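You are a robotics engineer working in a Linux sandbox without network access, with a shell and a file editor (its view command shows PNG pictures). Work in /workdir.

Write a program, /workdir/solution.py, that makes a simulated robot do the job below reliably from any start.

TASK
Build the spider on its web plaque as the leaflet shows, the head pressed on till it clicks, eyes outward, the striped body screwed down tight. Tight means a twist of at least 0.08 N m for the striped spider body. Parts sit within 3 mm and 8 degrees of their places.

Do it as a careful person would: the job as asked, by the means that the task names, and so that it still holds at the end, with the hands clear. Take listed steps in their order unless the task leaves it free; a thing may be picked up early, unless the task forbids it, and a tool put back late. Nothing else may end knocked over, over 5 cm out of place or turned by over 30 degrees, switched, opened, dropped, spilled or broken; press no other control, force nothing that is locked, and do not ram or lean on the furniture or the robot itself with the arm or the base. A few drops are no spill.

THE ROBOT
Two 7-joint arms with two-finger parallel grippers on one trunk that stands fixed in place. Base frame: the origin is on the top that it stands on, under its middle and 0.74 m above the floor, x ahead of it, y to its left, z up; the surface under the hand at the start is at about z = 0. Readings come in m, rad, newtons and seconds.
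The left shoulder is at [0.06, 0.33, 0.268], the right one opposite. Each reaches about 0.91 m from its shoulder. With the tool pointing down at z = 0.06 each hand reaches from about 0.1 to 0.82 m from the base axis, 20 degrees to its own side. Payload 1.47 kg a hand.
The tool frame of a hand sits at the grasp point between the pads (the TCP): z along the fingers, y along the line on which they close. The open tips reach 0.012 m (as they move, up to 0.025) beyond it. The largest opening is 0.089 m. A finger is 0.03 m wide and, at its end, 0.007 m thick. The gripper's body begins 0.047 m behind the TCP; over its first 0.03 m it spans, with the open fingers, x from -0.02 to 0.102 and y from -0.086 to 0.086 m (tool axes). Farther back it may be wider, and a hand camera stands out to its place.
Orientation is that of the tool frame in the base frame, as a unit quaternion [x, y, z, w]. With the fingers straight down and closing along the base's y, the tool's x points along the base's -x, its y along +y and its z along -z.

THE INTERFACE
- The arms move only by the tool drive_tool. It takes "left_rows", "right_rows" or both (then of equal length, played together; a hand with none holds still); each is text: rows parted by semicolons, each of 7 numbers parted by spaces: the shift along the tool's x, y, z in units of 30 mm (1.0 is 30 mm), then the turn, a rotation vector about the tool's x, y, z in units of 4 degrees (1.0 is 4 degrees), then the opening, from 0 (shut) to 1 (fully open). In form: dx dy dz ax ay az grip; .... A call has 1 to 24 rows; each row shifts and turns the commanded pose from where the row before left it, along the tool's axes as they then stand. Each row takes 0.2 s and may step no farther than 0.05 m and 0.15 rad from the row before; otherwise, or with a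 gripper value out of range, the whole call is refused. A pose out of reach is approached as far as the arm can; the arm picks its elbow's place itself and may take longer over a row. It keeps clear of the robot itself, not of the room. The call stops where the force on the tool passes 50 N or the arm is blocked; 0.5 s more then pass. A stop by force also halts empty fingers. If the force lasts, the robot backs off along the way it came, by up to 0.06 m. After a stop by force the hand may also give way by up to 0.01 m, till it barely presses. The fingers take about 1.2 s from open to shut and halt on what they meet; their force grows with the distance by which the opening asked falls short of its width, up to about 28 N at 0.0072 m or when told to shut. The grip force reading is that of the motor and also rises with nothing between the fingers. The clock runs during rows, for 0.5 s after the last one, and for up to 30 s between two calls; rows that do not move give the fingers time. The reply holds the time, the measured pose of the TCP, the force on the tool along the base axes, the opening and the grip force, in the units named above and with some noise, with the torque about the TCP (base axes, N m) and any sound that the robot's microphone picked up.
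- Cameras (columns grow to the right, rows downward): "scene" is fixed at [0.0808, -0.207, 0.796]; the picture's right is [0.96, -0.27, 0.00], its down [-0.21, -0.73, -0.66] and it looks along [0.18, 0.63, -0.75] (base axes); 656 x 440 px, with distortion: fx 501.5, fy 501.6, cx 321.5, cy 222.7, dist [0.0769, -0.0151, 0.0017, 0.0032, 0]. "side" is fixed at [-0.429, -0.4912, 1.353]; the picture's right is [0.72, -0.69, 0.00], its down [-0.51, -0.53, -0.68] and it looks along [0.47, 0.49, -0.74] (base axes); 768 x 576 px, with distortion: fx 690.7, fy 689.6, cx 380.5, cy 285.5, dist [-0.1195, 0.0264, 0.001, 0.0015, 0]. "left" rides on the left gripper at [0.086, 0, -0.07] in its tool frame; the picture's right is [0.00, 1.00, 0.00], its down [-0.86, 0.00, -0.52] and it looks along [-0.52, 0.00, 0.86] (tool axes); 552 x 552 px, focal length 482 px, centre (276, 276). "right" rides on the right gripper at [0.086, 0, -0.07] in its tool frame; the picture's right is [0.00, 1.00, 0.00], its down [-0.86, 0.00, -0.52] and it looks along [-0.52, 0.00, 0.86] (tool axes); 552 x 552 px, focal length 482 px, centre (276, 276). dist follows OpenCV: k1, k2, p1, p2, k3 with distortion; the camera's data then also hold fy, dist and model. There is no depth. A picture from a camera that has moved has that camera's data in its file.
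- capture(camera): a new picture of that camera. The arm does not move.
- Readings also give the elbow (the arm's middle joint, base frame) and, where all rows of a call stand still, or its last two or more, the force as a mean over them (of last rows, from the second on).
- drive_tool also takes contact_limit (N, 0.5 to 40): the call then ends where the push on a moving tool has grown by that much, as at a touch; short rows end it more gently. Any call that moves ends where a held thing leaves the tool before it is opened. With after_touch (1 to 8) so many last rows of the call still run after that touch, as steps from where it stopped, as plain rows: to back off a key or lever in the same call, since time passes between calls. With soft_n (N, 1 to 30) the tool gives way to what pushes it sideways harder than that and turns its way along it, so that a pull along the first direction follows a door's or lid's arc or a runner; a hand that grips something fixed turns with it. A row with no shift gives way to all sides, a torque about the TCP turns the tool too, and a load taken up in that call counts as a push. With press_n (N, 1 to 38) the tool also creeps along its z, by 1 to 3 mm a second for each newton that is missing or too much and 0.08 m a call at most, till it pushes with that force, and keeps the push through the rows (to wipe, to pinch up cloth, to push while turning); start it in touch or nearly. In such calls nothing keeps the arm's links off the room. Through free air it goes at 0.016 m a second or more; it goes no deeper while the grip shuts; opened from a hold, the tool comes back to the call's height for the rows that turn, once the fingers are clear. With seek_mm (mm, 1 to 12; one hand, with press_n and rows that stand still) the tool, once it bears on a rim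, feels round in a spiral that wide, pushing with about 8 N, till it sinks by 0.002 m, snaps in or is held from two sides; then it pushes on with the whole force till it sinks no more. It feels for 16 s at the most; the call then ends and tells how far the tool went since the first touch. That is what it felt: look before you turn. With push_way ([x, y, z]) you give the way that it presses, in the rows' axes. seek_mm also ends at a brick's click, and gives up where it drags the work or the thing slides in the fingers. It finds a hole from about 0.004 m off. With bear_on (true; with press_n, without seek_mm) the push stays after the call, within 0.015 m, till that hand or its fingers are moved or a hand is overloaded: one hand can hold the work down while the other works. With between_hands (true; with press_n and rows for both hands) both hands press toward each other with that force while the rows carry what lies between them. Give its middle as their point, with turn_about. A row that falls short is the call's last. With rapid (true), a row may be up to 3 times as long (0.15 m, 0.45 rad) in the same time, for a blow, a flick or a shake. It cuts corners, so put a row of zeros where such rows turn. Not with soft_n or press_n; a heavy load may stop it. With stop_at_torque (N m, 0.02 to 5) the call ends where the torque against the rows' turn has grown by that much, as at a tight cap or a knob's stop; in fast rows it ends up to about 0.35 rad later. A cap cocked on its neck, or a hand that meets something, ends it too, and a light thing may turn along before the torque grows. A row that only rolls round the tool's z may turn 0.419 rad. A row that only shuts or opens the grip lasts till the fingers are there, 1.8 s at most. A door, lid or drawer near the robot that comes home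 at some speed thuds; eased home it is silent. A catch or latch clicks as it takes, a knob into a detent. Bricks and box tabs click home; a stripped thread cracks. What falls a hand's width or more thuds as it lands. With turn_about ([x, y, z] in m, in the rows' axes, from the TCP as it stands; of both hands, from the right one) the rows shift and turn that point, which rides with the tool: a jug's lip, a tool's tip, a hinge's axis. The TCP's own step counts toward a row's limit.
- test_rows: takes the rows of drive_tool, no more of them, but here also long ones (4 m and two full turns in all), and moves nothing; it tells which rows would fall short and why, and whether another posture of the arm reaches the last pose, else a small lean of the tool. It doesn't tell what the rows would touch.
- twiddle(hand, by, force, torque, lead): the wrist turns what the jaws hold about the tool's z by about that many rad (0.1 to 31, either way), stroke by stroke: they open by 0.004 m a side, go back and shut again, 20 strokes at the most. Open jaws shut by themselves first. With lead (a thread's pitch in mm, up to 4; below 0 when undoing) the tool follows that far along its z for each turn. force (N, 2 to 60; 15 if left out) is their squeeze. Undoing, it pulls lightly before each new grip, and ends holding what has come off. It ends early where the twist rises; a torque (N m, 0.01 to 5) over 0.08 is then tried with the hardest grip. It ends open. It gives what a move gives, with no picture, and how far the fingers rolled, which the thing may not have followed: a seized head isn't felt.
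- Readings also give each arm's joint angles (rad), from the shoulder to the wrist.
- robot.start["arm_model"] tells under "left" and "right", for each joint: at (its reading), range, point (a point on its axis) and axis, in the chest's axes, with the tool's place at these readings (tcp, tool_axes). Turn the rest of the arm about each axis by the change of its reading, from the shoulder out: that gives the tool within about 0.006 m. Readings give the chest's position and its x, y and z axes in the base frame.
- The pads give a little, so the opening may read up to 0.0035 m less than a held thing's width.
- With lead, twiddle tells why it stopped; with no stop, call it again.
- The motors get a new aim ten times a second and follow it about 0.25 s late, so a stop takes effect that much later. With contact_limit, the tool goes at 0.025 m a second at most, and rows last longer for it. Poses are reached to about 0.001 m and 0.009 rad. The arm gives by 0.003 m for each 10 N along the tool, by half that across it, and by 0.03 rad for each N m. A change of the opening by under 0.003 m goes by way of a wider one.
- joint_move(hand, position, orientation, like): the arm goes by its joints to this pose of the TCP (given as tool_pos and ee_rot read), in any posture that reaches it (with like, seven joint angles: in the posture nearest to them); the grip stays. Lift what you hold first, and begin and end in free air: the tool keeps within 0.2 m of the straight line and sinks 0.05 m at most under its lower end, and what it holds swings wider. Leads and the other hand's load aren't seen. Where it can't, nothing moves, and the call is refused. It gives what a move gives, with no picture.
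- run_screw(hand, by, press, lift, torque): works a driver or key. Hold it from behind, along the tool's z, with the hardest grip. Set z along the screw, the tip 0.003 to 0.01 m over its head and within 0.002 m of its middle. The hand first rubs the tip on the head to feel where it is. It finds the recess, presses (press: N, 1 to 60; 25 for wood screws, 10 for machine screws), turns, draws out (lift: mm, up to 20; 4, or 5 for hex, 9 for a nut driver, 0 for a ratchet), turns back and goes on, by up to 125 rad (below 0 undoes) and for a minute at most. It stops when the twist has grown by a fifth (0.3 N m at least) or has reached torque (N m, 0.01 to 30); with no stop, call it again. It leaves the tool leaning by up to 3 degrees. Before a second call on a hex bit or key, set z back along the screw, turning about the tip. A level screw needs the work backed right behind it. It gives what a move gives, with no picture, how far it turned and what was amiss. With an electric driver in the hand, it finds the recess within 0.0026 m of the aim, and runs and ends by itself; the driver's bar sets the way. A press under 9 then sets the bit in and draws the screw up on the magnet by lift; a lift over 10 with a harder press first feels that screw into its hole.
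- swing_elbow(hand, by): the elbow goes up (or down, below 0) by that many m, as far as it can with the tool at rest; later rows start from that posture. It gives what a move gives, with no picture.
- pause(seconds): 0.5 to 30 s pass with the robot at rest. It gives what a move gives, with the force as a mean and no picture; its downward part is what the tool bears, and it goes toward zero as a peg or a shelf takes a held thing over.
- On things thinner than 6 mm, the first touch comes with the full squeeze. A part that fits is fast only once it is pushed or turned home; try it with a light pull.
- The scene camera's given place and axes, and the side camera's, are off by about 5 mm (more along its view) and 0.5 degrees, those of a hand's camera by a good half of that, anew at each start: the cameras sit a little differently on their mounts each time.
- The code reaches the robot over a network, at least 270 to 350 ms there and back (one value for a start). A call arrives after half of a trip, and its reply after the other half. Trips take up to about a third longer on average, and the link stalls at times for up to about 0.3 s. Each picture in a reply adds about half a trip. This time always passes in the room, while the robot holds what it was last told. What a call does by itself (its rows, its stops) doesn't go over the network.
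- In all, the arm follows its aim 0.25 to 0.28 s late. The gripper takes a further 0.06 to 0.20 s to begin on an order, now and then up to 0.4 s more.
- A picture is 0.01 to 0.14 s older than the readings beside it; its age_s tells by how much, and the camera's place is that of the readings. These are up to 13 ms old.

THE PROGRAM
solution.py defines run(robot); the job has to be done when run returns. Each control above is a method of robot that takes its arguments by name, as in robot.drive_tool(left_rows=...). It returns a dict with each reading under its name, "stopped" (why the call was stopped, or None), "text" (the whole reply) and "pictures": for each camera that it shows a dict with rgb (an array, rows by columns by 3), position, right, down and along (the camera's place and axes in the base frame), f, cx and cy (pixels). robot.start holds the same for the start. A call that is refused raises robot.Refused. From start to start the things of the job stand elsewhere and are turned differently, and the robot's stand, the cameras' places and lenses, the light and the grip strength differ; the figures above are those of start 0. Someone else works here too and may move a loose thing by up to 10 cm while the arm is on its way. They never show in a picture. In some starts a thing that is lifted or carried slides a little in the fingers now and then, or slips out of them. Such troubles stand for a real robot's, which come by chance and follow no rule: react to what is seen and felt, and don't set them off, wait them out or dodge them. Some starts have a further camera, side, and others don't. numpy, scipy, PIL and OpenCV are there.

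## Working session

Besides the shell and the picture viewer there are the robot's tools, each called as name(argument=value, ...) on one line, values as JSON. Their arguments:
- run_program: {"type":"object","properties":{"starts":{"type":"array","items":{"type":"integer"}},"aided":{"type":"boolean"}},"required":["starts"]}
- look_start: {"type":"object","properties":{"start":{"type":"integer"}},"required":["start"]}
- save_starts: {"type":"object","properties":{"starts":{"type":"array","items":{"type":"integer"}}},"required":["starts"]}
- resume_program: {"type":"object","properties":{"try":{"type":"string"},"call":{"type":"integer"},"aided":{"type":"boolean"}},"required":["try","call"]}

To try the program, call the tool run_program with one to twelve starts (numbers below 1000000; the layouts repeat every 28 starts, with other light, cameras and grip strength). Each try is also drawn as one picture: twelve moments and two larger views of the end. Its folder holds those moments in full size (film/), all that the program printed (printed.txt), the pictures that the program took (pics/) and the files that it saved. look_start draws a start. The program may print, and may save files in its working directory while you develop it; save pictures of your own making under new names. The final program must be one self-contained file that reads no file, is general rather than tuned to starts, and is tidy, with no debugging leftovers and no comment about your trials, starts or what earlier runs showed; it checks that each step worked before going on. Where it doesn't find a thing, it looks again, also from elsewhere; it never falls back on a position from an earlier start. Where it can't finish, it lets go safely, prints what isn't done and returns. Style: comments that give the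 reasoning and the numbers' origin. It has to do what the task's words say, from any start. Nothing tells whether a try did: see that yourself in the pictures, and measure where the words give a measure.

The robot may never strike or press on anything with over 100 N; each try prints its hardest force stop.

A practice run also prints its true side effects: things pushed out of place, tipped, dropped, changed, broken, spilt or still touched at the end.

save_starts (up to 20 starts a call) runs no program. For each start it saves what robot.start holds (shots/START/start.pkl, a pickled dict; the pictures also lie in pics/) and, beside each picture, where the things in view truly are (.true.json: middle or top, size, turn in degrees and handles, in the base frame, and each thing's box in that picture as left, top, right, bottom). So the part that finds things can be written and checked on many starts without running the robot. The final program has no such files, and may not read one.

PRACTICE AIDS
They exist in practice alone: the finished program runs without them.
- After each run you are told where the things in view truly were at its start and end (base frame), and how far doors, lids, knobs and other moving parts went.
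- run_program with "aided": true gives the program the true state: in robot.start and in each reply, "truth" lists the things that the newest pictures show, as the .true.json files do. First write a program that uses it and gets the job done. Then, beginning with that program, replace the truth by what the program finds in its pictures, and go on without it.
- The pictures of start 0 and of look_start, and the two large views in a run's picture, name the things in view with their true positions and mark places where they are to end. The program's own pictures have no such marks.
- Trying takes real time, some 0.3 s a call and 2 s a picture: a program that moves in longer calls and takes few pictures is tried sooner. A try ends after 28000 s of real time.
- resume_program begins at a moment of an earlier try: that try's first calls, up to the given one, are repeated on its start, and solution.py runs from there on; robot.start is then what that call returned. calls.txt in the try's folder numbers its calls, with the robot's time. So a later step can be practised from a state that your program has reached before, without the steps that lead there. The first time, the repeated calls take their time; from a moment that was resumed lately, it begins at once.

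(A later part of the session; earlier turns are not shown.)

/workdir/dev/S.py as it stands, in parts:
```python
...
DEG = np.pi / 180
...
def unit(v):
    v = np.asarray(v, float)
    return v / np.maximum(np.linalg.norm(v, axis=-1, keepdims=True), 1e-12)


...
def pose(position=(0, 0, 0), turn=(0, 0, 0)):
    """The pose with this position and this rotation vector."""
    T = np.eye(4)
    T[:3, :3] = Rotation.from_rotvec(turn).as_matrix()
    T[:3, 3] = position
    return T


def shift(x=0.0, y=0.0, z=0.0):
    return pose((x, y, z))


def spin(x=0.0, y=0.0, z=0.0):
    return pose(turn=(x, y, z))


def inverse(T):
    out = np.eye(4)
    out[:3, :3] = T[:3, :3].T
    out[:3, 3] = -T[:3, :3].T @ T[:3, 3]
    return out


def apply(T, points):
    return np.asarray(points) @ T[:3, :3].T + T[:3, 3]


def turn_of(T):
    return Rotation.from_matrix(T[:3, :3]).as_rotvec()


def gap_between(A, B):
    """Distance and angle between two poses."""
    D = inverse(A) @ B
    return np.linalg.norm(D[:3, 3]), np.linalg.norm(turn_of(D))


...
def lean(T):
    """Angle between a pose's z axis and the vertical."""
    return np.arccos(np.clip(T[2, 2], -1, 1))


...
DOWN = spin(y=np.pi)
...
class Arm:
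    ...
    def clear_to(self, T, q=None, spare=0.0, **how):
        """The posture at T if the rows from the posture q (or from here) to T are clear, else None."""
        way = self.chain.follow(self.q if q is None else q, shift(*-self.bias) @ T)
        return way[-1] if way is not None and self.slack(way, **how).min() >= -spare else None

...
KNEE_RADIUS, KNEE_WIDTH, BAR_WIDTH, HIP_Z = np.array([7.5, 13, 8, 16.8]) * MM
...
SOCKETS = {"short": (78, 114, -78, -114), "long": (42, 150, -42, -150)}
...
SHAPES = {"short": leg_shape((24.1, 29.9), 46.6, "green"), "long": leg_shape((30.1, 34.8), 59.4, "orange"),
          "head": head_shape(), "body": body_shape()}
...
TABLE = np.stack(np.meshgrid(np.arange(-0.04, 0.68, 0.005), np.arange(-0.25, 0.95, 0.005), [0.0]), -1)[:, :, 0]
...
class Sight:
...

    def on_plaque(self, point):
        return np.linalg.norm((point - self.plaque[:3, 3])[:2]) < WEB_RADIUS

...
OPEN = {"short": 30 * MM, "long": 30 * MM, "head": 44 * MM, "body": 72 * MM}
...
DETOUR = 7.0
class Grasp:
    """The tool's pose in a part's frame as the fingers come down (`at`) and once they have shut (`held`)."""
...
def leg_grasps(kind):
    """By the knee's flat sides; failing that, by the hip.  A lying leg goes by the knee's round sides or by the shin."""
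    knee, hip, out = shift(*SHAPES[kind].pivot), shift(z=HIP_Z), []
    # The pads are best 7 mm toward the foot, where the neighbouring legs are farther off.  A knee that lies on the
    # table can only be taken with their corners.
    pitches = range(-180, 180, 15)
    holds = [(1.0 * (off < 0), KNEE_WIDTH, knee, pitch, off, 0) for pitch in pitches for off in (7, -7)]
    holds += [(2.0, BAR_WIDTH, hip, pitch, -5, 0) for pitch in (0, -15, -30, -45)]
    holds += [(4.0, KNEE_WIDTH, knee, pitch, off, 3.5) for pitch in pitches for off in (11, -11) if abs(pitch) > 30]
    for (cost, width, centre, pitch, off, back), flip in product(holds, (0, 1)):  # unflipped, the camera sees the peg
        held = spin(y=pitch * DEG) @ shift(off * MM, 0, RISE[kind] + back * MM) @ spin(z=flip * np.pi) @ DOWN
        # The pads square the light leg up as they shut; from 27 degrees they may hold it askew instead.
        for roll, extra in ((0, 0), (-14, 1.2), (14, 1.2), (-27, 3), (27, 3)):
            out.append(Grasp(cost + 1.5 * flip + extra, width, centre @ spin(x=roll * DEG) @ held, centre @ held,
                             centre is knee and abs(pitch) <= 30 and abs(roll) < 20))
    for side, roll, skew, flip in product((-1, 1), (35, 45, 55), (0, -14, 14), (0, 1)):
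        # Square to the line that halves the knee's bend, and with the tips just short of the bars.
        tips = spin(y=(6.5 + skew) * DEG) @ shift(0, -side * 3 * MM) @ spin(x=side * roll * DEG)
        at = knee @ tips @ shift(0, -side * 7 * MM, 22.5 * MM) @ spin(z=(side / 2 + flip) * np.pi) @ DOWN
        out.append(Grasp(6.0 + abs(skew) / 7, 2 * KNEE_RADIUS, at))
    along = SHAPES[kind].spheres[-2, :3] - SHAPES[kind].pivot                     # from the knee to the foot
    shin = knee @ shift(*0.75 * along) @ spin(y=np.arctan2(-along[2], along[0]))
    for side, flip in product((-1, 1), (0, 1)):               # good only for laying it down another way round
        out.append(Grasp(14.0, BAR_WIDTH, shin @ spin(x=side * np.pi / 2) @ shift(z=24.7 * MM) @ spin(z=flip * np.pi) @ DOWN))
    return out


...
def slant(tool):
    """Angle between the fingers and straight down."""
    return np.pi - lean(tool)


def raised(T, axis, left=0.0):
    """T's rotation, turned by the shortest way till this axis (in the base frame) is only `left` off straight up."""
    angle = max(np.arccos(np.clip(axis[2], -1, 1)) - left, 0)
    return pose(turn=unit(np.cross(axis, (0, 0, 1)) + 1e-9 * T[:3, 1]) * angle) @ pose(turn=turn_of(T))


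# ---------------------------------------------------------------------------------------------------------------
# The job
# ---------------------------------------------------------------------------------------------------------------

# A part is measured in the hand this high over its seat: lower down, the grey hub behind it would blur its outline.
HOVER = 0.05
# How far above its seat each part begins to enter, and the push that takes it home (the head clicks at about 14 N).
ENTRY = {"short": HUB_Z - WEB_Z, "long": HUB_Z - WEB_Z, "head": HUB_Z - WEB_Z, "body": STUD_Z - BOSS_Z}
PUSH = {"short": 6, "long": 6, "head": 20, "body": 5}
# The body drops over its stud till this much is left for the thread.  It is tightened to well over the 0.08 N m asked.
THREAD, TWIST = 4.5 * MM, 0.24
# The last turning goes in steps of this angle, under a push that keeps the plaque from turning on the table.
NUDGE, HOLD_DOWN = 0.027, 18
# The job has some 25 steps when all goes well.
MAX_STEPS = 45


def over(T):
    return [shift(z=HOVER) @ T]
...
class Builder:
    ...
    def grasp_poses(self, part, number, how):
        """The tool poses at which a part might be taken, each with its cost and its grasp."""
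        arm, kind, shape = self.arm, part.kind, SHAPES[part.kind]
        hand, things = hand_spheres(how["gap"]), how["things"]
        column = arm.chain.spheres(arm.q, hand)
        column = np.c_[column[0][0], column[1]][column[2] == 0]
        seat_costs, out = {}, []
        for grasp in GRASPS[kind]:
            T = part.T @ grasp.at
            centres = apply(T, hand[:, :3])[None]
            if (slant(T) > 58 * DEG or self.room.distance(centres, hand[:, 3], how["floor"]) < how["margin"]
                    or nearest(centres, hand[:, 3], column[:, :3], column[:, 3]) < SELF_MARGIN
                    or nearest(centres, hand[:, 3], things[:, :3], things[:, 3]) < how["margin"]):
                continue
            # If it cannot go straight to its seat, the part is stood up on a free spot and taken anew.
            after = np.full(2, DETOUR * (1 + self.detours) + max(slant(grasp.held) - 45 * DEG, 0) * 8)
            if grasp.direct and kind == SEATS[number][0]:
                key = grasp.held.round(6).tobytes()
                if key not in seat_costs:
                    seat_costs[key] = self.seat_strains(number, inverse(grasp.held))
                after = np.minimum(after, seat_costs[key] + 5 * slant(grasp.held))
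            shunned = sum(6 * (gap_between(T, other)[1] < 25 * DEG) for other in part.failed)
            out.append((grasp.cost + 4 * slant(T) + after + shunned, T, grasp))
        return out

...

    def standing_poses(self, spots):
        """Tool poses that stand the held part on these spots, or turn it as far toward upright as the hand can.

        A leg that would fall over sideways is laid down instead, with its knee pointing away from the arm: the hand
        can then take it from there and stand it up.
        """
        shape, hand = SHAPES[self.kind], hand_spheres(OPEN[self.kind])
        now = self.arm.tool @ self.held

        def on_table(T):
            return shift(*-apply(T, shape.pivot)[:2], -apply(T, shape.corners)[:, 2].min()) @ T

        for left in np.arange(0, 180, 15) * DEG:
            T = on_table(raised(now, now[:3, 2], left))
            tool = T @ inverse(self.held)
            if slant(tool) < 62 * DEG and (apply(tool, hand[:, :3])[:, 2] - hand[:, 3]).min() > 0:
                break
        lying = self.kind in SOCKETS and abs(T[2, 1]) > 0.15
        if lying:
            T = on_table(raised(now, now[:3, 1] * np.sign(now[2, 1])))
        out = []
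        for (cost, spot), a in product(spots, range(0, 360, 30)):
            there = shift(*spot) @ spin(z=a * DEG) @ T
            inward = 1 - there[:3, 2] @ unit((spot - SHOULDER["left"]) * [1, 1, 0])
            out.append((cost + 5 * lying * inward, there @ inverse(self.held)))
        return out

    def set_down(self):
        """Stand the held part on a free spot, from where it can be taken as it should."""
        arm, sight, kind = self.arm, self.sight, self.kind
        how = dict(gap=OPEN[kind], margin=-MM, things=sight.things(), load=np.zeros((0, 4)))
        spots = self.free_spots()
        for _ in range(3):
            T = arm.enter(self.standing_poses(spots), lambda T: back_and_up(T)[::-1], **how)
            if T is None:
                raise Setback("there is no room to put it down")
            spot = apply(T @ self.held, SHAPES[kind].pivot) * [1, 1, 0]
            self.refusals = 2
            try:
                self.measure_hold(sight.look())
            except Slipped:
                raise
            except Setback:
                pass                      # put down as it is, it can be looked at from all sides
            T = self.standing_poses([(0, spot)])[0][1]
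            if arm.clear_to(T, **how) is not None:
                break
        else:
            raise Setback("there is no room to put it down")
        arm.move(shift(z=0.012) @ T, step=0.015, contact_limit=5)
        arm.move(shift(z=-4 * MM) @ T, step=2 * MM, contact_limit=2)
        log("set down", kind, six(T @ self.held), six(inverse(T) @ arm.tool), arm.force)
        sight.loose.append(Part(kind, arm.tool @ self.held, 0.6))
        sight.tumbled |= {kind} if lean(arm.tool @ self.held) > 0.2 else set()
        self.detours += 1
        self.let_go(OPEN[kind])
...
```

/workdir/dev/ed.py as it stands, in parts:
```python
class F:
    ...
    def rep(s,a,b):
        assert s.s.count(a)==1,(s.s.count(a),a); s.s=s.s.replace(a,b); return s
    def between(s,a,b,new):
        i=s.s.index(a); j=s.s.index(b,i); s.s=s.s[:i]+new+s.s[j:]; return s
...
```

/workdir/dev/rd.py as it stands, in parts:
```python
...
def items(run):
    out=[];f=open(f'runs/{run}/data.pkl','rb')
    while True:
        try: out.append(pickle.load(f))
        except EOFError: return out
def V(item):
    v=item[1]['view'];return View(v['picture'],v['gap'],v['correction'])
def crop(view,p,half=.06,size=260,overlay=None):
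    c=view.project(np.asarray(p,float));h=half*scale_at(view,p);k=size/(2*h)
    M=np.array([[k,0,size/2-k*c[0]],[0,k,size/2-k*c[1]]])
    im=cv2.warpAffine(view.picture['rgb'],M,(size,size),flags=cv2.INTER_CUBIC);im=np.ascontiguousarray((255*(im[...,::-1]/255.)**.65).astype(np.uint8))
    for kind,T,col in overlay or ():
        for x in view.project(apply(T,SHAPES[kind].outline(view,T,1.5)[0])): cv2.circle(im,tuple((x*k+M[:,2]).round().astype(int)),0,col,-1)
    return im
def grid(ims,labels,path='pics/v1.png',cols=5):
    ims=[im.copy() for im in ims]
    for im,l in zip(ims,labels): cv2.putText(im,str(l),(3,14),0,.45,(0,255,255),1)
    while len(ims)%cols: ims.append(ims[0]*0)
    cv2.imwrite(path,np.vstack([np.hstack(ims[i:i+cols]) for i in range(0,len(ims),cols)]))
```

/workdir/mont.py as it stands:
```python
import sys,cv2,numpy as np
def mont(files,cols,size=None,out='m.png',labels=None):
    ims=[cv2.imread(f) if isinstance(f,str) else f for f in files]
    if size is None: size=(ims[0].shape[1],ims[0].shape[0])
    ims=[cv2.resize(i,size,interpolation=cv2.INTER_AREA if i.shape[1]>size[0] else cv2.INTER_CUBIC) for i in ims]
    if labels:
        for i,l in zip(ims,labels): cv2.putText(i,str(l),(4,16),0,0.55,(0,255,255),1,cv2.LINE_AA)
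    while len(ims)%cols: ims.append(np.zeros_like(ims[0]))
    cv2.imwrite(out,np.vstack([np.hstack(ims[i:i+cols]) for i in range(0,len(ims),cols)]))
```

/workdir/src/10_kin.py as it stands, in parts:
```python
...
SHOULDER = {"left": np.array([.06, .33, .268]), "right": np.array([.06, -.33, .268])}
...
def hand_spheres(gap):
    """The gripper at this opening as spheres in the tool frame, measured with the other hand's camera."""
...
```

```bash
cd /workdir; cat dev/ev.sh dev/rd.py dev/x_drop.py; dev/ev.sh runs/025_start2 200 | head -90
```

```text
#!/bin/bash
# events only
grep -E "DROP|SETBACK|SLIPPED|refused|no route|other posture|set down| short \[|fetch|anyhow|reply|stroke|hold |check |pushed" $1/log.txt | grep -v "changed by as much" | sed 's/  */ /g; s/ q \[.*change/ chg/; s/cost \[/c[/' | cut -c1-${2:-170}
from lay import *
import glob
from mont import mont
def items(run):
    out=[];f=open(f'runs/{run}/data.pkl','rb')
    while True:
        try: out.append(pickle.load(f))
        except EOFError: return out
def V(item):
    v=item[1]['view'];return View(v['picture'],v['gap'],v['correction'])
def crop(view,p,half=.06,size=260,overlay=None):
    c=view.project(np.asarray(p,float));h=half*scale_at(view,p);k=size/(2*h)
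    M=np.array([[k,0,size/2-k*c[0]],[0,k,size/2-k*c[1]]])
    im=cv2.warpAffine(view.picture['rgb'],M,(size,size),flags=cv2.INTER_CUBIC);im=np.ascontiguousarray((255*(im[...,::-1]/255.)**.65).astype(np.uint8))
    for kind,T,col in overlay or ():
        for x in view.project(apply(T,SHAPES[kind].outline(view,T,1.5)[0])): cv2.circle(im,tuple((x*k+M[:,2]).round().astype(int)),0,col,-1)
    return im
def grid(ims,labels,path='pics/v1.png',cols=5):
    ims=[im.copy() for im in ims]
    for im,l in zip(ims,labels): cv2.putText(im,str(l),(3,14),0,.45,(0,255,255),1)
    while len(ims)%cols: ims.append(ims[0]*0)
    cv2.imwrite(path,np.vstack([np.hstack(ims[i:i+cols]) for i in range(0,len(ims),cols)]))


# ---- practice harness: drops each part once
SEATS = [SEATS[0], SEATS[1], SEATS[5], SEATS[9]]
BODY = 3
MAX_STEPS = 60
_put_on = Builder.put_on
_dropped = set()
def _dropping(self, number):
    if number in _dropped:
        return _put_on(self, number)
    _dropped.add(number)
    arm = self.arm
    rng = np.random.default_rng(int(abs(self.sight.correction[0, 3]) * 1e8) + number)
    for _ in range(20):
        f = rng.uniform(0.1, 1.0)
        at = (1 - f) * arm.tool[:3, 3] + f * self.sight.plaque[:3, 3]
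        at[2] = rng.uniform(0.1, 0.17)
        T = shift(*at) @ spin(*rng.normal(0, .25, 2)) @ spin(z=heading(arm.tool) + np.pi) @ DOWN
        if arm.go([(0, T)]) is not None:
            break
    log("DROP", self.kind, at)
    kind = self.kind
    for p in self.sight.loose:
        if p.kind == kind and p.share > 0.45:
            p.failed += [np.eye(4)] * 30
    arm.least_gap = -np.inf
    arm.opening = min(1.0, (arm.gap + 0.012) / FULL_GAP)
    d = rng.normal(0, 0.12, 2)
    arm.drive([np.r_[d, 0, 0, 0, 0, arm.opening]] * 4)
    raise Slipped("dropped")
Builder.put_on = _dropping
Builder.screw = lambda self: setattr(self, "tight", True)
Sight.wanted = lambda self, kind: (4 if kind in SOCKETS else 1) - sum(SEATS[i][0] == kind for i in self.seated)
 109 [6] fetch head [ 157.8 422.4 0. -0.1 0. -140.6] c[8.005 8.005] slant 0.065 grasp [ 2. 0. 30. 46.6 173.9 -0. ] chg [ 0.2 0.4 0. 0. -0.1 -0. ] 0.779
 123 [7] hold head [ 0.429 0.984 0.966 0.218 1.714 -0.636] 0.75 0.028
 128 set down head [170. 80. 0. -0. -0. 158.8] [-0.7 -0. -0.6 0.1 0.2 0. ] [0.1 0.3 0.4]
 164 [9] fetch head [167.9 80.6 0. 0.1 0. 159.8] c[2.858 6.628] slant 15.101 grasp [ -2.5 0. 29.4 178.5 -0. 23.5] chg [ 0. 0. -0. 0. 0. 0.] 0.0
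 164 SETBACK it is not where it was
 219 [14] fetch head [244.8 51.2 0. 0.1 0. 160.8] c[15.007 15.007] slant 0.094 grasp [ 2. 0. 30. 46.6 173.9 -0. ] chg [-0.8 0.2 0. -0.1 0.1 -1. ] 0.701
 229 [15] hold head [-0.264 1.396 0.174 0.066 -1.163 -1.149] 0.784 0.028
 234 set down head [350. 35. 0. -0. 0. 158.4] [ 0.1 -0.2 -0.7 -0. -0.2 0.2] [0.1 0.2 0.6]
 268 [17] fetch head [349.7 36.2 0. 0.4 0.1 161.1] c[2.38 8.747] slant 0.266 grasp [ -5. 0. 30. -180. 0. 0.] chg [ 0.6 -0. 0.1 0. -0.5 -0.4] 0.843
 275 DROP head [0.338 0.174 0.154]
 276 reply 181.5 None heard: thud [0.343 0.176 0.157] [0.5 0.2 0.4] 0.039 [ 0.5 -0.67 0.04 2.96 -0.14 0.51 -2.84]
 276 SLIPPED head [0.343 0.176 0.157]
 327 anyhow [464. 261.7 20.9 122.4 -2.4 3.8] 122.403 0.697
 336 [21] fetch head [464. 261.7 20.9 122.4 -2.4 3.8] c[34.624 34.624] slant 17.852 grasp [ 2. 15.1 1.2 58.1 -58.1 75.7] chg [ 0.1 -0. 0.6 -1.8 -0.4 -1.2] 0.87
 351 [22] hold head [ 1.795 -0.056 -0.427 0.335 -1.642 1.078] 0.598 0.027
 355 set down head [405.8 -18.8 13.9 79. -49.2 -44. ] [-0.3 0.6 0. -0. -0.1 0.1] [-0.5 -0.3 -0.6]
 396 anyhow [406. -22. 14.3 86.3 -45.5 -46.2] 93.922 0.805
 406 [25] fetch head [406. -22. 14.3 86.3 -45.5 -46.2] c[35.42 35.42] slant 48.983 grasp [ 2. 17.3 19.9 100.8 100.8 -41.8] chg [ 0. 0.3 -0. 0. -0.3 -0.6] 0.884
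 408 short [ 0.3 -0.5 -13.2 -0.5 -0. -0.2]
 409 SETBACK the fingers do not get to it
 442 anyhow [406.1 -22.1 14.7 87.1 -44.5 -47.8] 93.962 0.713
 450 [28] fetch head [406.1 -22.1 14.7 87.1 -44.5 -47.8] c[36.484 36.484] slant 34.231 grasp [ 2. 18.7 15.2 90.7 -90.7 52.4] chg [ 0.1 -0.6 -0.4 -2.2 -0.7 0.1] 0.785
 452 short [ 0.6 0.5 -8.7 0.1 -0.6 -0.1]
 453 SETBACK the fingers do not get to it
 488 anyhow [406.5 -22.1 15. 87.5 -45.6 -48.1] 94.664 0.67
 496 [31] fetch head [406.5 -22.1 15. 87.5 -45.6 -48.1] c[37.732 37.732] slant 6.434 grasp [ 2. 17.5 12.5 69.3 -69.3 69.3] chg [-0.2 -0.4 0.3 -0.7 0.6 -0.4] 0.897
 511 [32] hold head [ 1.707 0.092 -0.154 -0.001 -0.771 7.445] 0.778 0.027
 516 set down head [358.8 35. 6.8 33.9 -35.9 -81.6] [ 1.2 1.1 -1.2 0. -0.2 -0. ] [-0.1 0.2 0.8]
 595 anyhow [314.2 39.4 26.9 -99.8 142.4 -4.7] 173.215 0.673
 605 [38] fetch head [314.2 39.4 26.9 -99.8 142.4 -4.7] c[51.265 51.265] slant 54.33 grasp [ -8.1 -5.8 -2.3 -15.7 58.6 27.2] chg [ 0.1 -0.3 -0. -4.1 0.8 0.1] 0.856
 622 [39] hold head [-0.632 -1.413 -1.319 0.123 -1.831 0.172] 0.988 0.027
 627 set down head [ 362.1 35.4 19.9 -118.5 -43.6 94.7] [-0.4 -0.9 -1.6 -0. 0. 0. ] [-0.2 0.8 -0.2]
 660 anyhow [342.3 7.5 20.8 -89.4 -84.6 -12.7] 122.639 0.752
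 667 [42] fetch head [342.3 7.5 20.8 -89.4 -84.6 -12.7] c[53.862 53.862] slant 5.591 grasp [ 15.1 -7.6 3.8 -76.4 20.5 132.3] chg [ 0.3 0.1 -0.1 0.9 -0.8 0.2] 0.685
 677 [43] hold head [ 2.282 -0.406 -2.04 0.056 -0.579 1.629] 0.705 0.027
 679 SETBACK there is no room to put it down
 683 SETBACK there is no room to put it down
 687 SETBACK there is no room to put it down
 690 SETBACK there is no room to put it down
 692 SETBACK there is no room to put it down
 695 SETBACK there is no room to put it down
 697 SETBACK there is no room to put it down
 700 SETBACK there is no room to put it down
 702 SETBACK there is no room to put it down
 706 SETBACK there is no room to put it down
 709 SETBACK there is no room to put it down
 712 SETBACK there is no room to put it down
 714 SETBACK there is no room to put it down
 715 SETBACK there is no room to put it down
 717 SETBACK there is no room to put it down
 719 SETBACK there is no room to put it down
 722 SETBACK there is no room to put it down
 724 SETBACK there is no room to put it down
 727 SETBACK there is no room to put it down
 729 SETBACK there is no room to put it down
 732 SETBACK there is no room to put it down
 734 SETBACK there is no room to put it down
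 735 SETBACK there is no room to put it down
 738 SETBACK there is no room to put it down
 739 SETBACK there is no room to put it down
 741 SETBACK there is no room to put it down
 743 SETBACK there is no room to put it down
 745 SETBACK there is no room to put it down
 747 SETBACK there is no room to put it down
 749 SETBACK there is no room to put it down
 751 SETBACK there is no room to put it down
 752 SETBACK there is no room to put it down
 754 SETBACK there is no room to put it down
 757 SETBACK there is no room to put it down
 759 SETBACK there is no room to put it down
 761 SETBACK there is no room to put it down
 763 SETBACK there is no room to put it down
 765 SETBACK there is no room to put it down
 768 SETBACK there is no room to put it down
 771 SETBACK there is no room to put it down
 773 SETBACK there is no room to put it down
 775 SETBACK there is no room to put it down
 776 SETBACK there is no room to put it down
```

```bash
cd /workdir; dev/ev.sh runs/025_start7 200 | head -40; grep -n "notice" runs/025_start7/log.txt | grep head | cut -c1-200 | sed -n 4,24p
```

```text
 100 [5] fetch head [406.8 506.7 0. -0. 0.2 81.2] c[2.353 8.016] slant 0.226 grasp [ -5. 0. 30. -180. 0. 0.] chg [0.3 0.1 0. 0. 0.3 0.4] 0.808
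 108 DROP head [0.366 0.401 0.15 ]
 109 reply 61.0 None heard: thud [0.342 0.388 0.146] [-0.3 -0.9 0. ] 0.04 [-0.22 -0.69 0.01 2.93 0.04 0.73 1.19]
 109 SLIPPED head [0.342 0.388 0.146]
 245 anyhow [168.7 293.1 0.6 -1. 1.6 145.8] 1.426 0.313
 278 anyhow [176.7 303. 12.5 24.3 -81.7 55.3] 81.067 0.488
 284 SETBACK there is no way to it
 330 anyhow [176.4 302.2 10.3 7.5 -71.1 74.7] 65.758 0.51
 365 anyhow [176. 302.7 9.7 21.5 -67.7 59.2] 67.394 0.549
 371 SETBACK there is no way to it
 409 anyhow [177. 301.7 9.7 16.1 -64.8 55.5] 63.828 0.524
 431 anyhow [176.2 302.7 9.6 21.1 -67.9 60. ] 67.365 0.559
 439 SETBACK there is no way to it
 506 anyhow [168.2 292.8 0.1 -1.8 0.3 160.3] 1.308 0.362
 538 anyhow [176.3 302.8 9.8 20.9 -69.6 58.8] 68.959 0.552
 547 SETBACK there is no way to it
 604 anyhow [168.2 292.6 0.1 -2.2 0.4 169.4] 1.525 0.36
 631 anyhow [176.4 302.4 10.1 19.7 -66.1 58.4] 65.547 0.523
 643 SETBACK there is no way to it
 694 anyhow [ 469.4 436.9 17.6 -78.4 -109.7 -98.2] 106.834 0.225
 773 anyhow [523.1 542.2 -3.6 -0.1 -1.2 93.9] 1.113 0.156
 794 anyhow [524.6 542. -2.4 -0.2 1.8 83.5] 1.645 0.253
 819 anyhow [523.2 541.9 -4.7 -0.7 1.2 82.4] 1.283 0.225
 865 anyhow [167.9 292.3 0.2 -1.4 1.8 138.9] 1.779 0.393
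 885 anyhow [176. 302.4 9.2 20. -66.2 58.5] 65.759 0.537
 893 SETBACK there is no way to it
 944 anyhow [459.6 317.3 -4. 1.2 -0.1 134.7] 0.917 0.102
 963 anyhow [458.3 317. -3.6 6. 0.6 130.4] 4.792 0.142
 986 anyhow [456.9 317.9 -4.2 10.3 1. 128.9] 8.318 0.106
 1031 anyhow [ 162.3 285.5 10.4 -74.7 -49.1 -121. ] 70.174 0.524
 1051 anyhow [176.7 302.3 10.1 19.7 -70. 55. ] 69.429 0.585
 1058 SETBACK there is no way to it
 1098 anyhow [ 162.6 285.2 11.1 -73.3 -52.2 -121.8] 70.333 0.513
 1117 anyhow [176.3 302.7 9.9 21.2 -68.6 58.9] 68.09 0.583
 1125 SETBACK there is no way to it
 1154 anyhow [314.4 512.7 -2.7 -0.8 -5.8 -66.3] 5.549 0.146
 1177 anyhow [315.8 513.3 -3.2 1.2 -9.5 -70. ] 8.951 0.204
 1200 anyhow [316.5 513.3 -2.9 2.9 -11. -70.6] 10.669 0.205
 1230 anyhow [303.8 493.4 -1.9 0.5 -2.3 2.4] 2.319 0.123
 1250 anyhow [304.9 494.5 -1. 1.2 -4.6 2.8] 4.769 0.151
7:   82 [4] notice [('short', 0.92, 462, 454, 30), ('long', 0.94, 315, 504, 37), ('head', 0.73, 407, 507, 13)]
13:  126 [6] notice [('long', 0.78, 457, 307, 35), ('long', 0.85, 315, 504, 37), ('head', 0.49, 168, 294, 13)]
14:  149 [7] notice [('long', 0.71, 528, 563, 35), ('long', 0.78, 457, 307, 35), ('head', 0.38, 464, 318, 15), ('head', 0.42, 473, 447, 14)]
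15:  160 [8] notice [('long', 0.78, 457, 307, 35), ('short', 0.87, 383, 25, 30), ('body', 0.81, 433, 125, 20), ('head', 0.38, 464, 318, 15)]
17:  202 [10] notice [('short', 0.71, 137, 225, 30), ('head', 0.58, 168, 293, 13), ('head', 0.43, 263, 286, 13)]
18:  215 [11] notice [('short', 0.89, 137, 225, 30), ('head', 0.58, 169, 294, 17)]
19:  236 [12] notice [('short', 0.92, 136, 224, 30), ('head', 0.43, 167, 293, 13)]
21:  266 [13] notice [('short', 0.92, 136, 224, 30), ('long', 0.69, 94, 484, 35), ('head', 0.54, 169, 294, 14), ('head', 0.43, 263, 286, 13)]
24:  303 [14] notice [('head', 0.75, 169, 294, 17), ('head', 0.43, 263, 286, 13), ('head', 0.34, 287, 285, 13)]
25:  321 [15] notice [('short', 0.92, 136, 224, 30), ('head', 0.46, 167, 292, 13)]
27:  349 [16] notice [('short', 0.92, 136, 224, 30), ('long', 0.94, 94, 486, 35), ('head', 0.55, 169, 293, 14), ('head', 0.43, 263, 286, 13)]
30:  385 [17] notice [('head', 0.8, 169, 294, 15), ('head', 0.43, 263, 286, 13)]
31:  401 [18] notice [('short', 0.92, 136, 224, 30), ('head', 0.54, 169, 294, 15)]
33:  424 [19] notice [('short', 0.92, 136, 224, 30), ('long', 0.94, 94, 486, 35), ('head', 0.58, 169, 294, 14), ('head', 0.43, 263, 286, 13)]
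37:  453 [21] notice [('short', 0.92, 136, 224, 30), ('head', 0.3, 273, 353, 13)]
38:  468 [22] notice [('short', 0.77, 462, 454, 30), ('long', 0.78, 457, 307, 35), ('head', 0.38, 464, 318, 15)]
39:  485 [23] notice [('head', 0.63, 169, 294, 15), ('head', 0.3, 273, 353, 13)]
40:  500 [24] notice [('short', 0.92, 136, 224, 30), ('head', 0.44, 167, 293, 13)]
42:  523 [25] notice [('short', 0.92, 136, 224, 30), ('long', 0.94, 94, 486, 35), ('head', 0.54, 169, 294, 14)]
45:  568 [26] notice [('long', 0.91, 456, 307, 35), ('head', 0.55, 169, 294, 14), ('head', 0.3, 273, 353, 13), ('long', 0.32, 383, 465, 7)]
46:  584 [27] notice [('head', 0.65, 169, 294, 15), ('head', 0.3, 273, 353, 13)]
```

```bash
cd /workdir/dev; cat > t9.py <<'E'
from rd import *
import os
os.chdir('/workdir')
it=items('025_start7')
ims=[];lab=[]
for n in (6,10,11,12,13,14,15,17,18,19):
    v=V(it[n]);L=[(k,T,(0,255,0)) for k,T,s in it[n][1]['loose'] if k=='head' and np.linalg.norm(T[:2,3]-[.168,.293])<.03]
    ims.append(crop(v,[.168,.293,.013],.035,260,L));lab.append(n)
grid(ims,lab)
E
python3 t9.py; cat /workdir/src/30_fit.py
```

```text
# ---------------------------------------------------------------------------------------------------------------
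# Pictures, and fitting known shapes to them
# ---------------------------------------------------------------------------------------------------------------

class Solid:
    """A convex piece of one colour."""

    def __init__(self, corners, colour):
        self.corners, self.colour = np.asarray(corners, float), colour
        self.planes = np.unique(ConvexHull(self.corners).equations.round(7), axis=0)

    def entry(self, eye, rays):
        """How far along each ray it is met; infinite where it is missed."""
        rate = rays @ self.planes[:, :3].T
        reach = -(self.planes[:, :3] @ eye + self.planes[:, 3]) / np.where(np.abs(rate) < 1e-12, 1e-12, rate)
        enter = np.where(rate < 0, reach, -np.inf).max(1)
        leave = np.where(rate >= 0, reach, np.inf).min(1)
        return np.where((enter < leave) & (enter > 0), enter, np.inf)


def prism(profile, low, high):
    """Corners of an (x, z) profile drawn out along y."""
    return [(x, y, z) for x, z in profile for y in (low, high)]


def circle(x, y, radius, count=24):
    angles = np.arange(count) * 2 * np.pi / count
    return np.c_[x + radius * np.cos(angles), y + radius * np.sin(angles)]


def lathe(profile, count=36):
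    """Corners of a (radius, z) profile turned about z."""
    return np.vstack([np.c_[circle(0, 0, r, count), np.full(count, z)] for r, z in profile])


class View:
    """One picture of a hand camera with its pose."""

    def __init__(self, picture, gap, correction=np.eye(4)):
        self.picture = picture  # log
        self.rgb = cv2.GaussianBlur(picture["rgb"].astype(np.float32), (0, 0), 0.6)
        self.focal, self.size = picture["f"], picture["rgb"].shape[0]
        self.centre = np.array([picture["cx"], picture["cy"]]) - 0.5      # pixel centres lie at whole numbers here
        axes = np.c_[picture["right"], picture["down"], picture["along"]]
        self.given = pose(picture["position"], Rotation.from_matrix(axes).as_rotvec())
        self.tool = self.given @ inverse(CAMERA_MOUNT)
        self.gap = gap
        self.correct(correction)

    def correct(self, correction):
        self.camera = self.given @ correction
        self.eye = self.camera[:3, 3]
        tip, half = fingertip(self.gap), self.gap / 2
        self.free = np.ones((self.size, self.size), np.uint8)
        for side in (-1, 1):
            finger = [(x, side * (half + y), tip + z) for x in (-.016, .016)
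                      for y, z in ((-.0003, .001), (.008, .001), (.014, -.012), (.016, -.05), (-.0003, -.05))]
            corners = self.project(apply(self.tool, finger)).astype(np.int32)
            cv2.fillConvexPoly(self.free, cv2.convexHull(corners), 0)

    def project(self, points, camera=None):
        local = apply(inverse(self.camera if camera is None else camera), points)
        return local[..., :2] / np.maximum(local[..., 2:], 1e-3) * self.focal + self.centre

    def rays(self, pixels):
        flat = (np.asarray(pixels, float) - self.centre) / self.focal
        return np.concatenate([flat, np.ones(flat.shape[:-1] + (1,))], -1) @ self.camera[:3, :3].T

    def on_level(self, pixels, z):
        rays = self.rays(pixels)
        return self.eye + rays * (z - self.eye[2]) / np.minimum(rays[..., 2:], -1e-3)

    def shows(self, pixels, border=4):
        """Whether these pixels lie in the picture and not behind the fingers."""
        inside = np.all((pixels >= border) & (pixels < self.size - border), -1)
        at = np.clip(pixels, 0, self.size - 1).round().astype(int)
        return inside & (self.free[at[..., 1], at[..., 0]] > 0)

    def sample(self, pixels):
        flat = np.clip(pixels, 0, self.size - 1).reshape(-1, 2)
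        values = [ndimage.map_coordinates(self.rgb[..., k], flat.T[::-1], order=1) for k in range(3)]
        return np.stack(values, -1).reshape(pixels.shape[:-1] + (3,))

    def across(self, pixels, normals, offsets):
        """Colours along each normal, averaged over 3 px sideways against the grain."""
        line = pixels[:, None] + offsets[None, :, None] * normals[:, None]
        sideways = (normals[:, ::-1] * [1, -1])[:, None]
        return np.mean([self.sample(line + k * sideways) for k in (-1, 0, 1)], 0)


def likeness(rgb, colour):
    """How much like this colour each pixel is.  Only ratios count, so that shadows and exposure matter little."""
    r, g, b = np.moveaxis(np.log(rgb + 6.0), -1, 0)
    return {"dark": lambda: -(r + g + b) / 3, "white": lambda: (g + b) / 2, "green": lambda: g - (2 * r + b) / 3,
            "orange": lambda: r - (g + b) / 2, "purple": lambda: b - g}[colour]()


def best_offsets(score, offsets, reach):
    """For each row, where its peak lies (near ones are preferred) and how high it is."""
    peaks = (score[:, 1:-1] >= score[:, :-2]) & (score[:, 1:-1] > score[:, 2:]) & (np.abs(offsets[1:-1]) <= reach)
    best = (np.where(peaks, score[:, 1:-1], 0) * np.exp(-0.5 * (offsets[1:-1] / reach) ** 2)).argmax(1) + 1
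    rows = np.arange(len(score))
    before, at, after = score[rows, best - 1], score[rows, best], score[rows, best + 1]
    fraction = np.clip(0.5 * (before - after) / np.minimum(before - 2 * at + after, -1e-9), -0.5, 0.5)
    return offsets[best] + fraction * (offsets[1] - offsets[0]), np.where(peaks[rows, best - 1], at, 0)


class Shape:
    """A thing made of convex solids.  It is matched by its outline and by the borders between its colours.

    The pivot is where it is held.  The spheres stand for it where clearances are worked out.
    """

    def __init__(self, solids, pivot, spheres=None):
        self.solids, self.pivot, self.spheres = solids, np.asarray(pivot, float), spheres
        self.corners = np.vstack([s.corners for s in solids])

    def spheres_at(self, T):
        return np.c_[apply(T, self.spheres[:, :3]), self.spheres[:, 3]]

    def first_hit(self, view, T, pixels):
        """Which solid each pixel shows (-1 for none), and how far off."""
        eye, rays = apply(inverse(T), view.eye), view.rays(pixels) @ T[:3, :3]
        entry = np.array([s.entry(eye, rays) for s in self.solids])
        return np.where(np.isfinite(entry.min(0)), entry.argmin(0), -1), entry.min(0)

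    def outline(self, view, T, spacing=3.0):
        """Points of the thing that lie on a visible border, the border's outward normals, and the colours within."""
        points, normals, owner = [], [], []
        for k, solid in enumerate(self.solids):
            flat = view.project(apply(T, solid.corners))
            ring = cv2.convexHull(flat.astype(np.float32), returnPoints=False).ravel()
            ring = np.r_[ring, ring[0]]
            sides = np.diff(flat[ring], axis=0)
            run = np.r_[0, np.cumsum(np.linalg.norm(sides, axis=1))]
            at = np.arange(spacing / 2, run[-1], max(spacing, run[-1] / 150))
            points.append(np.stack([np.interp(at, run, c) for c in solid.corners[ring].T], 1))
            normals.append(unit(sides[np.searchsorted(run, at) - 1][:, ::-1] * [1, -1]))
            owner.append(np.full(len(at), k))
        points, normals, owner = np.vstack(points), np.vstack(normals), np.concatenate(owner)
        pixels = view.project(apply(T, points))
        colours = np.array([s.colour for s in self.solids] + [""])
        within, beyond = (self.first_hit(view, T, pixels + s * normals)[0] for s in (-0.7, 2.0))
        keep = (colours[within] == colours[owner]) & (colours[beyond] != colours[owner])
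        keep &= view.shows(pixels) & view.shows(pixels + 2 * normals)
        return points[keep], normals[keep], colours[owner][keep]

    def match(self, view, T, reach):
        """Outline points, their normals, how far along these the picture's edge lies, and how sure that is."""
        points, normals, colours = self.outline(view, T)
        offsets = np.arange(-reach - 3, reach + 3.01, 0.5)
        rgb = view.across(view.project(apply(T, points)), normals, offsets)
        step = np.zeros(rgb.shape[:2])
        for colour in set(colours):
            like = likeness(rgb[colours == colour], colour)
            step[colours == colour, 4:-4] = like[:, :-8] - like[:, 8:]
        # The steepest change marks the edge; the colours 2 px to either side say whether it can be this thing's.
        slope = np.linalg.norm(ndimage.gaussian_filter1d(rgb, 1.2, axis=1, order=1), axis=2)
        fits = ndimage.maximum_filter1d(np.clip(step / 0.25, 0, 1), 3, axis=1)
        level = ndimage.gaussian_filter1d(rgb.mean(2), 12, axis=1) + 15
        found, strength = best_offsets(slope / level * fits, offsets, reach)
        return points, normals, found, np.clip(strength / 0.06, 0, 1) * (strength > 0.015)


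def moved(T, pivot, change):
    """T shifted and turned about a pivot, in its own axes."""
    return T @ shift(*pivot) @ pose(change[:3], change[3:]) @ shift(*-pivot)


def change_between(A, B, pivot):
    D = shift(*-pivot) @ inverse(A) @ B @ shift(*pivot)
    return np.r_[D[:3, 3], turn_of(D)]


def matches(shape, view, T, reach, blockers=()):
    """shape.match without the points that other things hide.  Gives points, normals, target pixels and weights."""
    points, normals, found, weight = shape.match(view, T, reach)
    pixels = view.project(apply(T, points))
    depth = apply(inverse(view.camera) @ T, points)[:, 2]
    keep = np.ones(len(points), bool)
    for other, place in blockers:
        for s in (-2, 2):
            keep &= other.first_hit(view, place, pixels + s * normals)[1] > depth + 0.03
    return points[keep], normals[keep], (pixels + found[:, None] * normals)[keep], weight[keep]


def fit(shape, views, T, spread, reaches=(6, 4, 2.5, 2), prior=None, blockers=()):
    """Move T till the shape's marks lie on those in the pictures.

    `spread` tells how far the thing is expected to be from `prior`, along and about its own axes.  Returns the pose
    and the share of the marks that were found within a pixel.
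    """
    prior = T if prior is None else prior
    for reach in reaches:
        found = [(view,) + matches(shape, view, T, reach, blockers) for view in views]
        weight = np.concatenate([f[4] for f in found])
        if len(weight) < 12:
            return T, 0.0

        def misses(place):
            return np.concatenate([np.sum((v.project(apply(place, p)) - at) * n, 1) for v, p, n, at, _ in found])

        for _ in range(3):
            miss = misses(T)
            J = np.stack([misses(moved(T, shape.pivot, 1e-5 * e)) - miss for e in np.eye(6)], 1) / 1e-5
            # Neighbouring marks err alike, so each counts as if it were good to 1.5 px only.
            w = weight / (1 + (miss / (0.3 * reach)) ** 2) / 1.5 ** 2
            stiff = 1 / np.square(spread)
            step = np.linalg.solve(J.T @ (J * w[:, None]) + np.diag(stiff),
                                   -J.T @ (w * miss) - stiff * change_between(prior, T, shape.pivot))
            T = moved(T, shape.pivot, step)
    return T, float(np.mean((np.abs(misses(T)) < 1.0) * np.minimum(2 * weight, 1)))
```

View /workdir/pics/v1.png

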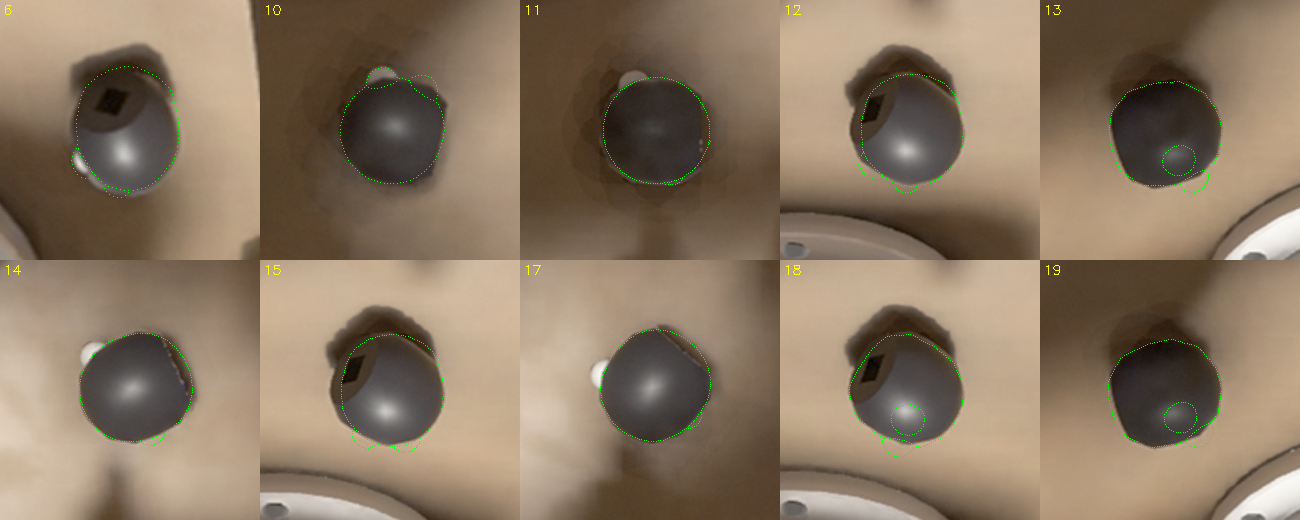

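```bash
cd /workdir; cat dev/ed.py; cat > dev/e2.py <<'E'
from ed import F
with F('60') as f:
    f.rep('''out.append(Grasp(14.0, BAR_WIDTH''','''out.append(Grasp(18.0, BAR_WIDTH''')
    f.rep('''    return pose(turn=unit(np.cross(axis, (0, 0, 1)) + 1e-9 * T[:3, 1]) * angle) @ pose(turn=turn_of(T))''',
'''    return pose(turn=unit(np.cross(axis, (0, 0, 1)) + 1e-9 * T[:3, 1]) * angle) @ pose(turn=turn_of(T))


def on_table(kind, T):
    """T shifted till the part touches the table, with its pivot over the origin."""
    return shift(*-apply(T, SHAPES[kind].pivot)[:2], -apply(T, SHAPES[kind].corners)[:, 2].min()) @ T


def restings(kind, held, tool=DOWN):
    """Poses in which the hand can put a part on the table: as upright as it allows, then less and less so."""
    hand, now = hand_spheres(OPEN[kind]), tool @ held
    for left in np.arange(0, lean(now) + 15 * DEG, 15 * DEG):
        T = on_table(kind, raised(now, now[:3, 2], left))
        there = T @ inverse(held)
        if slant(there) < 69 * DEG and (apply(there, hand[:, :3])[:, 2] - hand[:, 3]).min() > 0:
            yield T


def toppling(T):
    """The cost of letting a part go in this pose.  From a lean of 35 degrees the head still rights itself."""
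    return 12 * max(lean(T) - 20 * DEG, 0)''')
with F('50') as f:
    f.rep('''    def on_plaque(self, point):''','''    def clutter(self, tool, gap):
        """How much of the hand is low over table that is not bare, leaving out what lies at the fingertips."""
        hand = hand_spheres(gap)
        centres = apply(tool, hand[:, :3])
        low = (centres[:, 2] - hand[:, 3] < 0.025) & (np.linalg.norm((centres - tool[:3, 3])[:, :2], axis=1) > 0.02)
        cells = np.clip(np.round((centres[low, :2] - TABLE[0, 0, :2]) / 0.005), 0, np.array(self.bare.shape[::-1]) - 1)
        return min(np.sum(~self.bare[tuple(cells.astype(int).T[::-1])]) / 4, 1.0)

    def on_plaque(self, point):''')
with F('70') as f:
    f.rep('''slant(T) > 58 * DEG or self.room''','''slant(T) > 66 * DEG or self.room''')
    f.rep('''            after = np.full(2, DETOUR * (1 + self.detours) + max(slant(grasp.held) - 45 * DEG, 0) * 8)
''','''            rest = next(restings(kind, inverse(grasp.held)), T)
            after = np.full(2, DETOUR * (1 + self.detours) + toppling(rest))
''')
    f.rep('''            out.append((grasp.cost + 4 * slant(T) + after + shunned, T, grasp))''',
'''            crowded = 8 * self.sight.clutter(T, how["gap"]) if slant(T) > 32 * DEG else 0
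            out.append((grasp.cost + 4 * slant(T) + after + shunned + crowded, T, grasp))''')
    f.between('''    def standing_poses(self, spots):''','''    def set_down(self):''','''    def standing_poses(self, spots):
        """Tool poses that stand the held part on these spots, or turn it as far toward upright as the hand can.

        A leg that would fall over sideways is laid down instead.  What cannot be stood up is left with its top
        pointing away from the arm: the hand can then take it from there and stand it up.
        """
        kind, now, out = self.kind, self.arm.tool @ self.held, []
        rests = [(toppling(T), T) for T in restings(kind, self.held, self.arm.tool)]
        if kind in SOCKETS:
            rests = [(cost, T) for cost, T in rests if abs(T[2, 1]) < 0.15]
            rests += [(15, on_table(kind, raised(now, now[:3, 1] * np.sign(now[2, 1]))))] * (lean(now) > 0.15)
        for (extra, T), (cost, spot), a in product(rests, spots, range(0, 360, 30)):
            there = shift(*spot) @ spin(z=a * DEG) @ T
            tool = there @ inverse(self.held)
            inward = 1 - there[:3, 2] @ unit((spot - SHOULDER["left"]) * [1, 1, 0])
            crowded = 8 * self.sight.clutter(tool, OPEN[kind])
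            out.append((cost + extra + 3 * lean(T) + 5 * inward * (lean(T) > 35 * DEG) + crowded, tool))
        return out

''')
    f.rep('''            T = self.standing_poses([(0, spot)])[0][1]
            if arm.clear_to(T, **how) is not None:
                break
''','''            T = min(self.standing_poses([(0, spot)]), key=lambda p: gap_between(p[1], T)[1])[1]
            if arm.clear_to(T, **how) is not None:
                break
''')
E
cd dev; python3 e2.py; sed -n '/^def hand_spheres/,/^class/p' ../src/10_kin.py; cat build.py
```

```text
class F:
    def __init__(s,name): import glob; s.p=glob.glob(f'/workdir/src/{name}*')[0]; s.s=open(s.p).read()
    def rep(s,a,b):
        assert s.s.count(a)==1,(s.s.count(a),a); s.s=s.s.replace(a,b); return s
    def between(s,a,b,new):
        i=s.s.index(a); j=s.s.index(b,i); s.s=s.s[:i]+new+s.s[j:]; return s
    def __enter__(s): return s
    def __exit__(s,t,*a):
        if t is None: open(s.p,'w').write(s.s)
def hand_spheres(gap):
    """The gripper at this opening as spheres in the tool frame, measured with the other hand's camera."""
    tip = fingertip(gap)
    knuckle_y = np.interp(gap, [0, .027, .089], [.042, .055, .077])
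    knuckle_z = np.interp(gap, [0, .027, .089], [-.04, -.046, -.067])
    out = [beads((0, 0, -.17), (0, 0, -.15), .04), beads((.089, 0, -.08), (.089, 0, -.08), .02),
           beads((.066, 0, -.098), (.04, 0, -.115), .012, 2), beads((-.042, 0, -.092), (-.042, 0, -.106), .021)]
    for s in (-1, 1):
        out += [beads((0, s * .016, -.13), (0, s * .016, -.13), .036), beads((0, s * .022, -.1), (0, s * .022, -.1), .033),
                beads((0, s * .028, -.068), (0, s * .028, -.068), .028),
                beads((0, s * knuckle_y, knuckle_z), (0, s * knuckle_y, knuckle_z), .012),
                beads((0, s * (gap / 2 + .008), tip - .044), (0, s * (gap / 2 + .008), tip - .044), .014)]
        for x in (-.0105, 0, .0105):
            out += [beads((x, s * (gap / 2 + .003), tip - .0045), (x, s * (gap / 2 + .003), tip - .0045), .0048),
                    beads((x * .8, s * (gap / 2 + .006), tip - .015), (x * .8, s * (gap / 2 + .006), tip - .028), .007, 2)]
    return np.vstack(out)


def about(axis, angle):
    """Rotation matrices about z (axis 2) or y (axis 1) for an array of angles."""
    i, j = (0, 1) if axis == 2 else (2, 0)
    R = np.zeros(angle.shape + (3, 3))
    R[..., axis, axis] = 1
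    R[..., i, i] = R[..., j, j] = np.cos(angle)
    R[..., j, i] = np.sin(angle)
    R[..., i, j] = -R[..., j, i]
    return R


class Chain:
import sys,glob
def build(extra=(),out='solution.py',upto='99'):
    fs=[f for f in sorted(glob.glob('/workdir/src/*.py')) if f.split('/')[-1][:2]<=upto]
    open(out,'w').write(''.join(open(f).read() for f in fs+list(extra)))
if __name__=='__main__':
    a=sys.argv[1:]; upto='99'
    if a and a[0].isdigit(): upto=a.pop(0)
    build(a,'/workdir/solution.py',upto); build([],'/workdir/dev/S.py')
```

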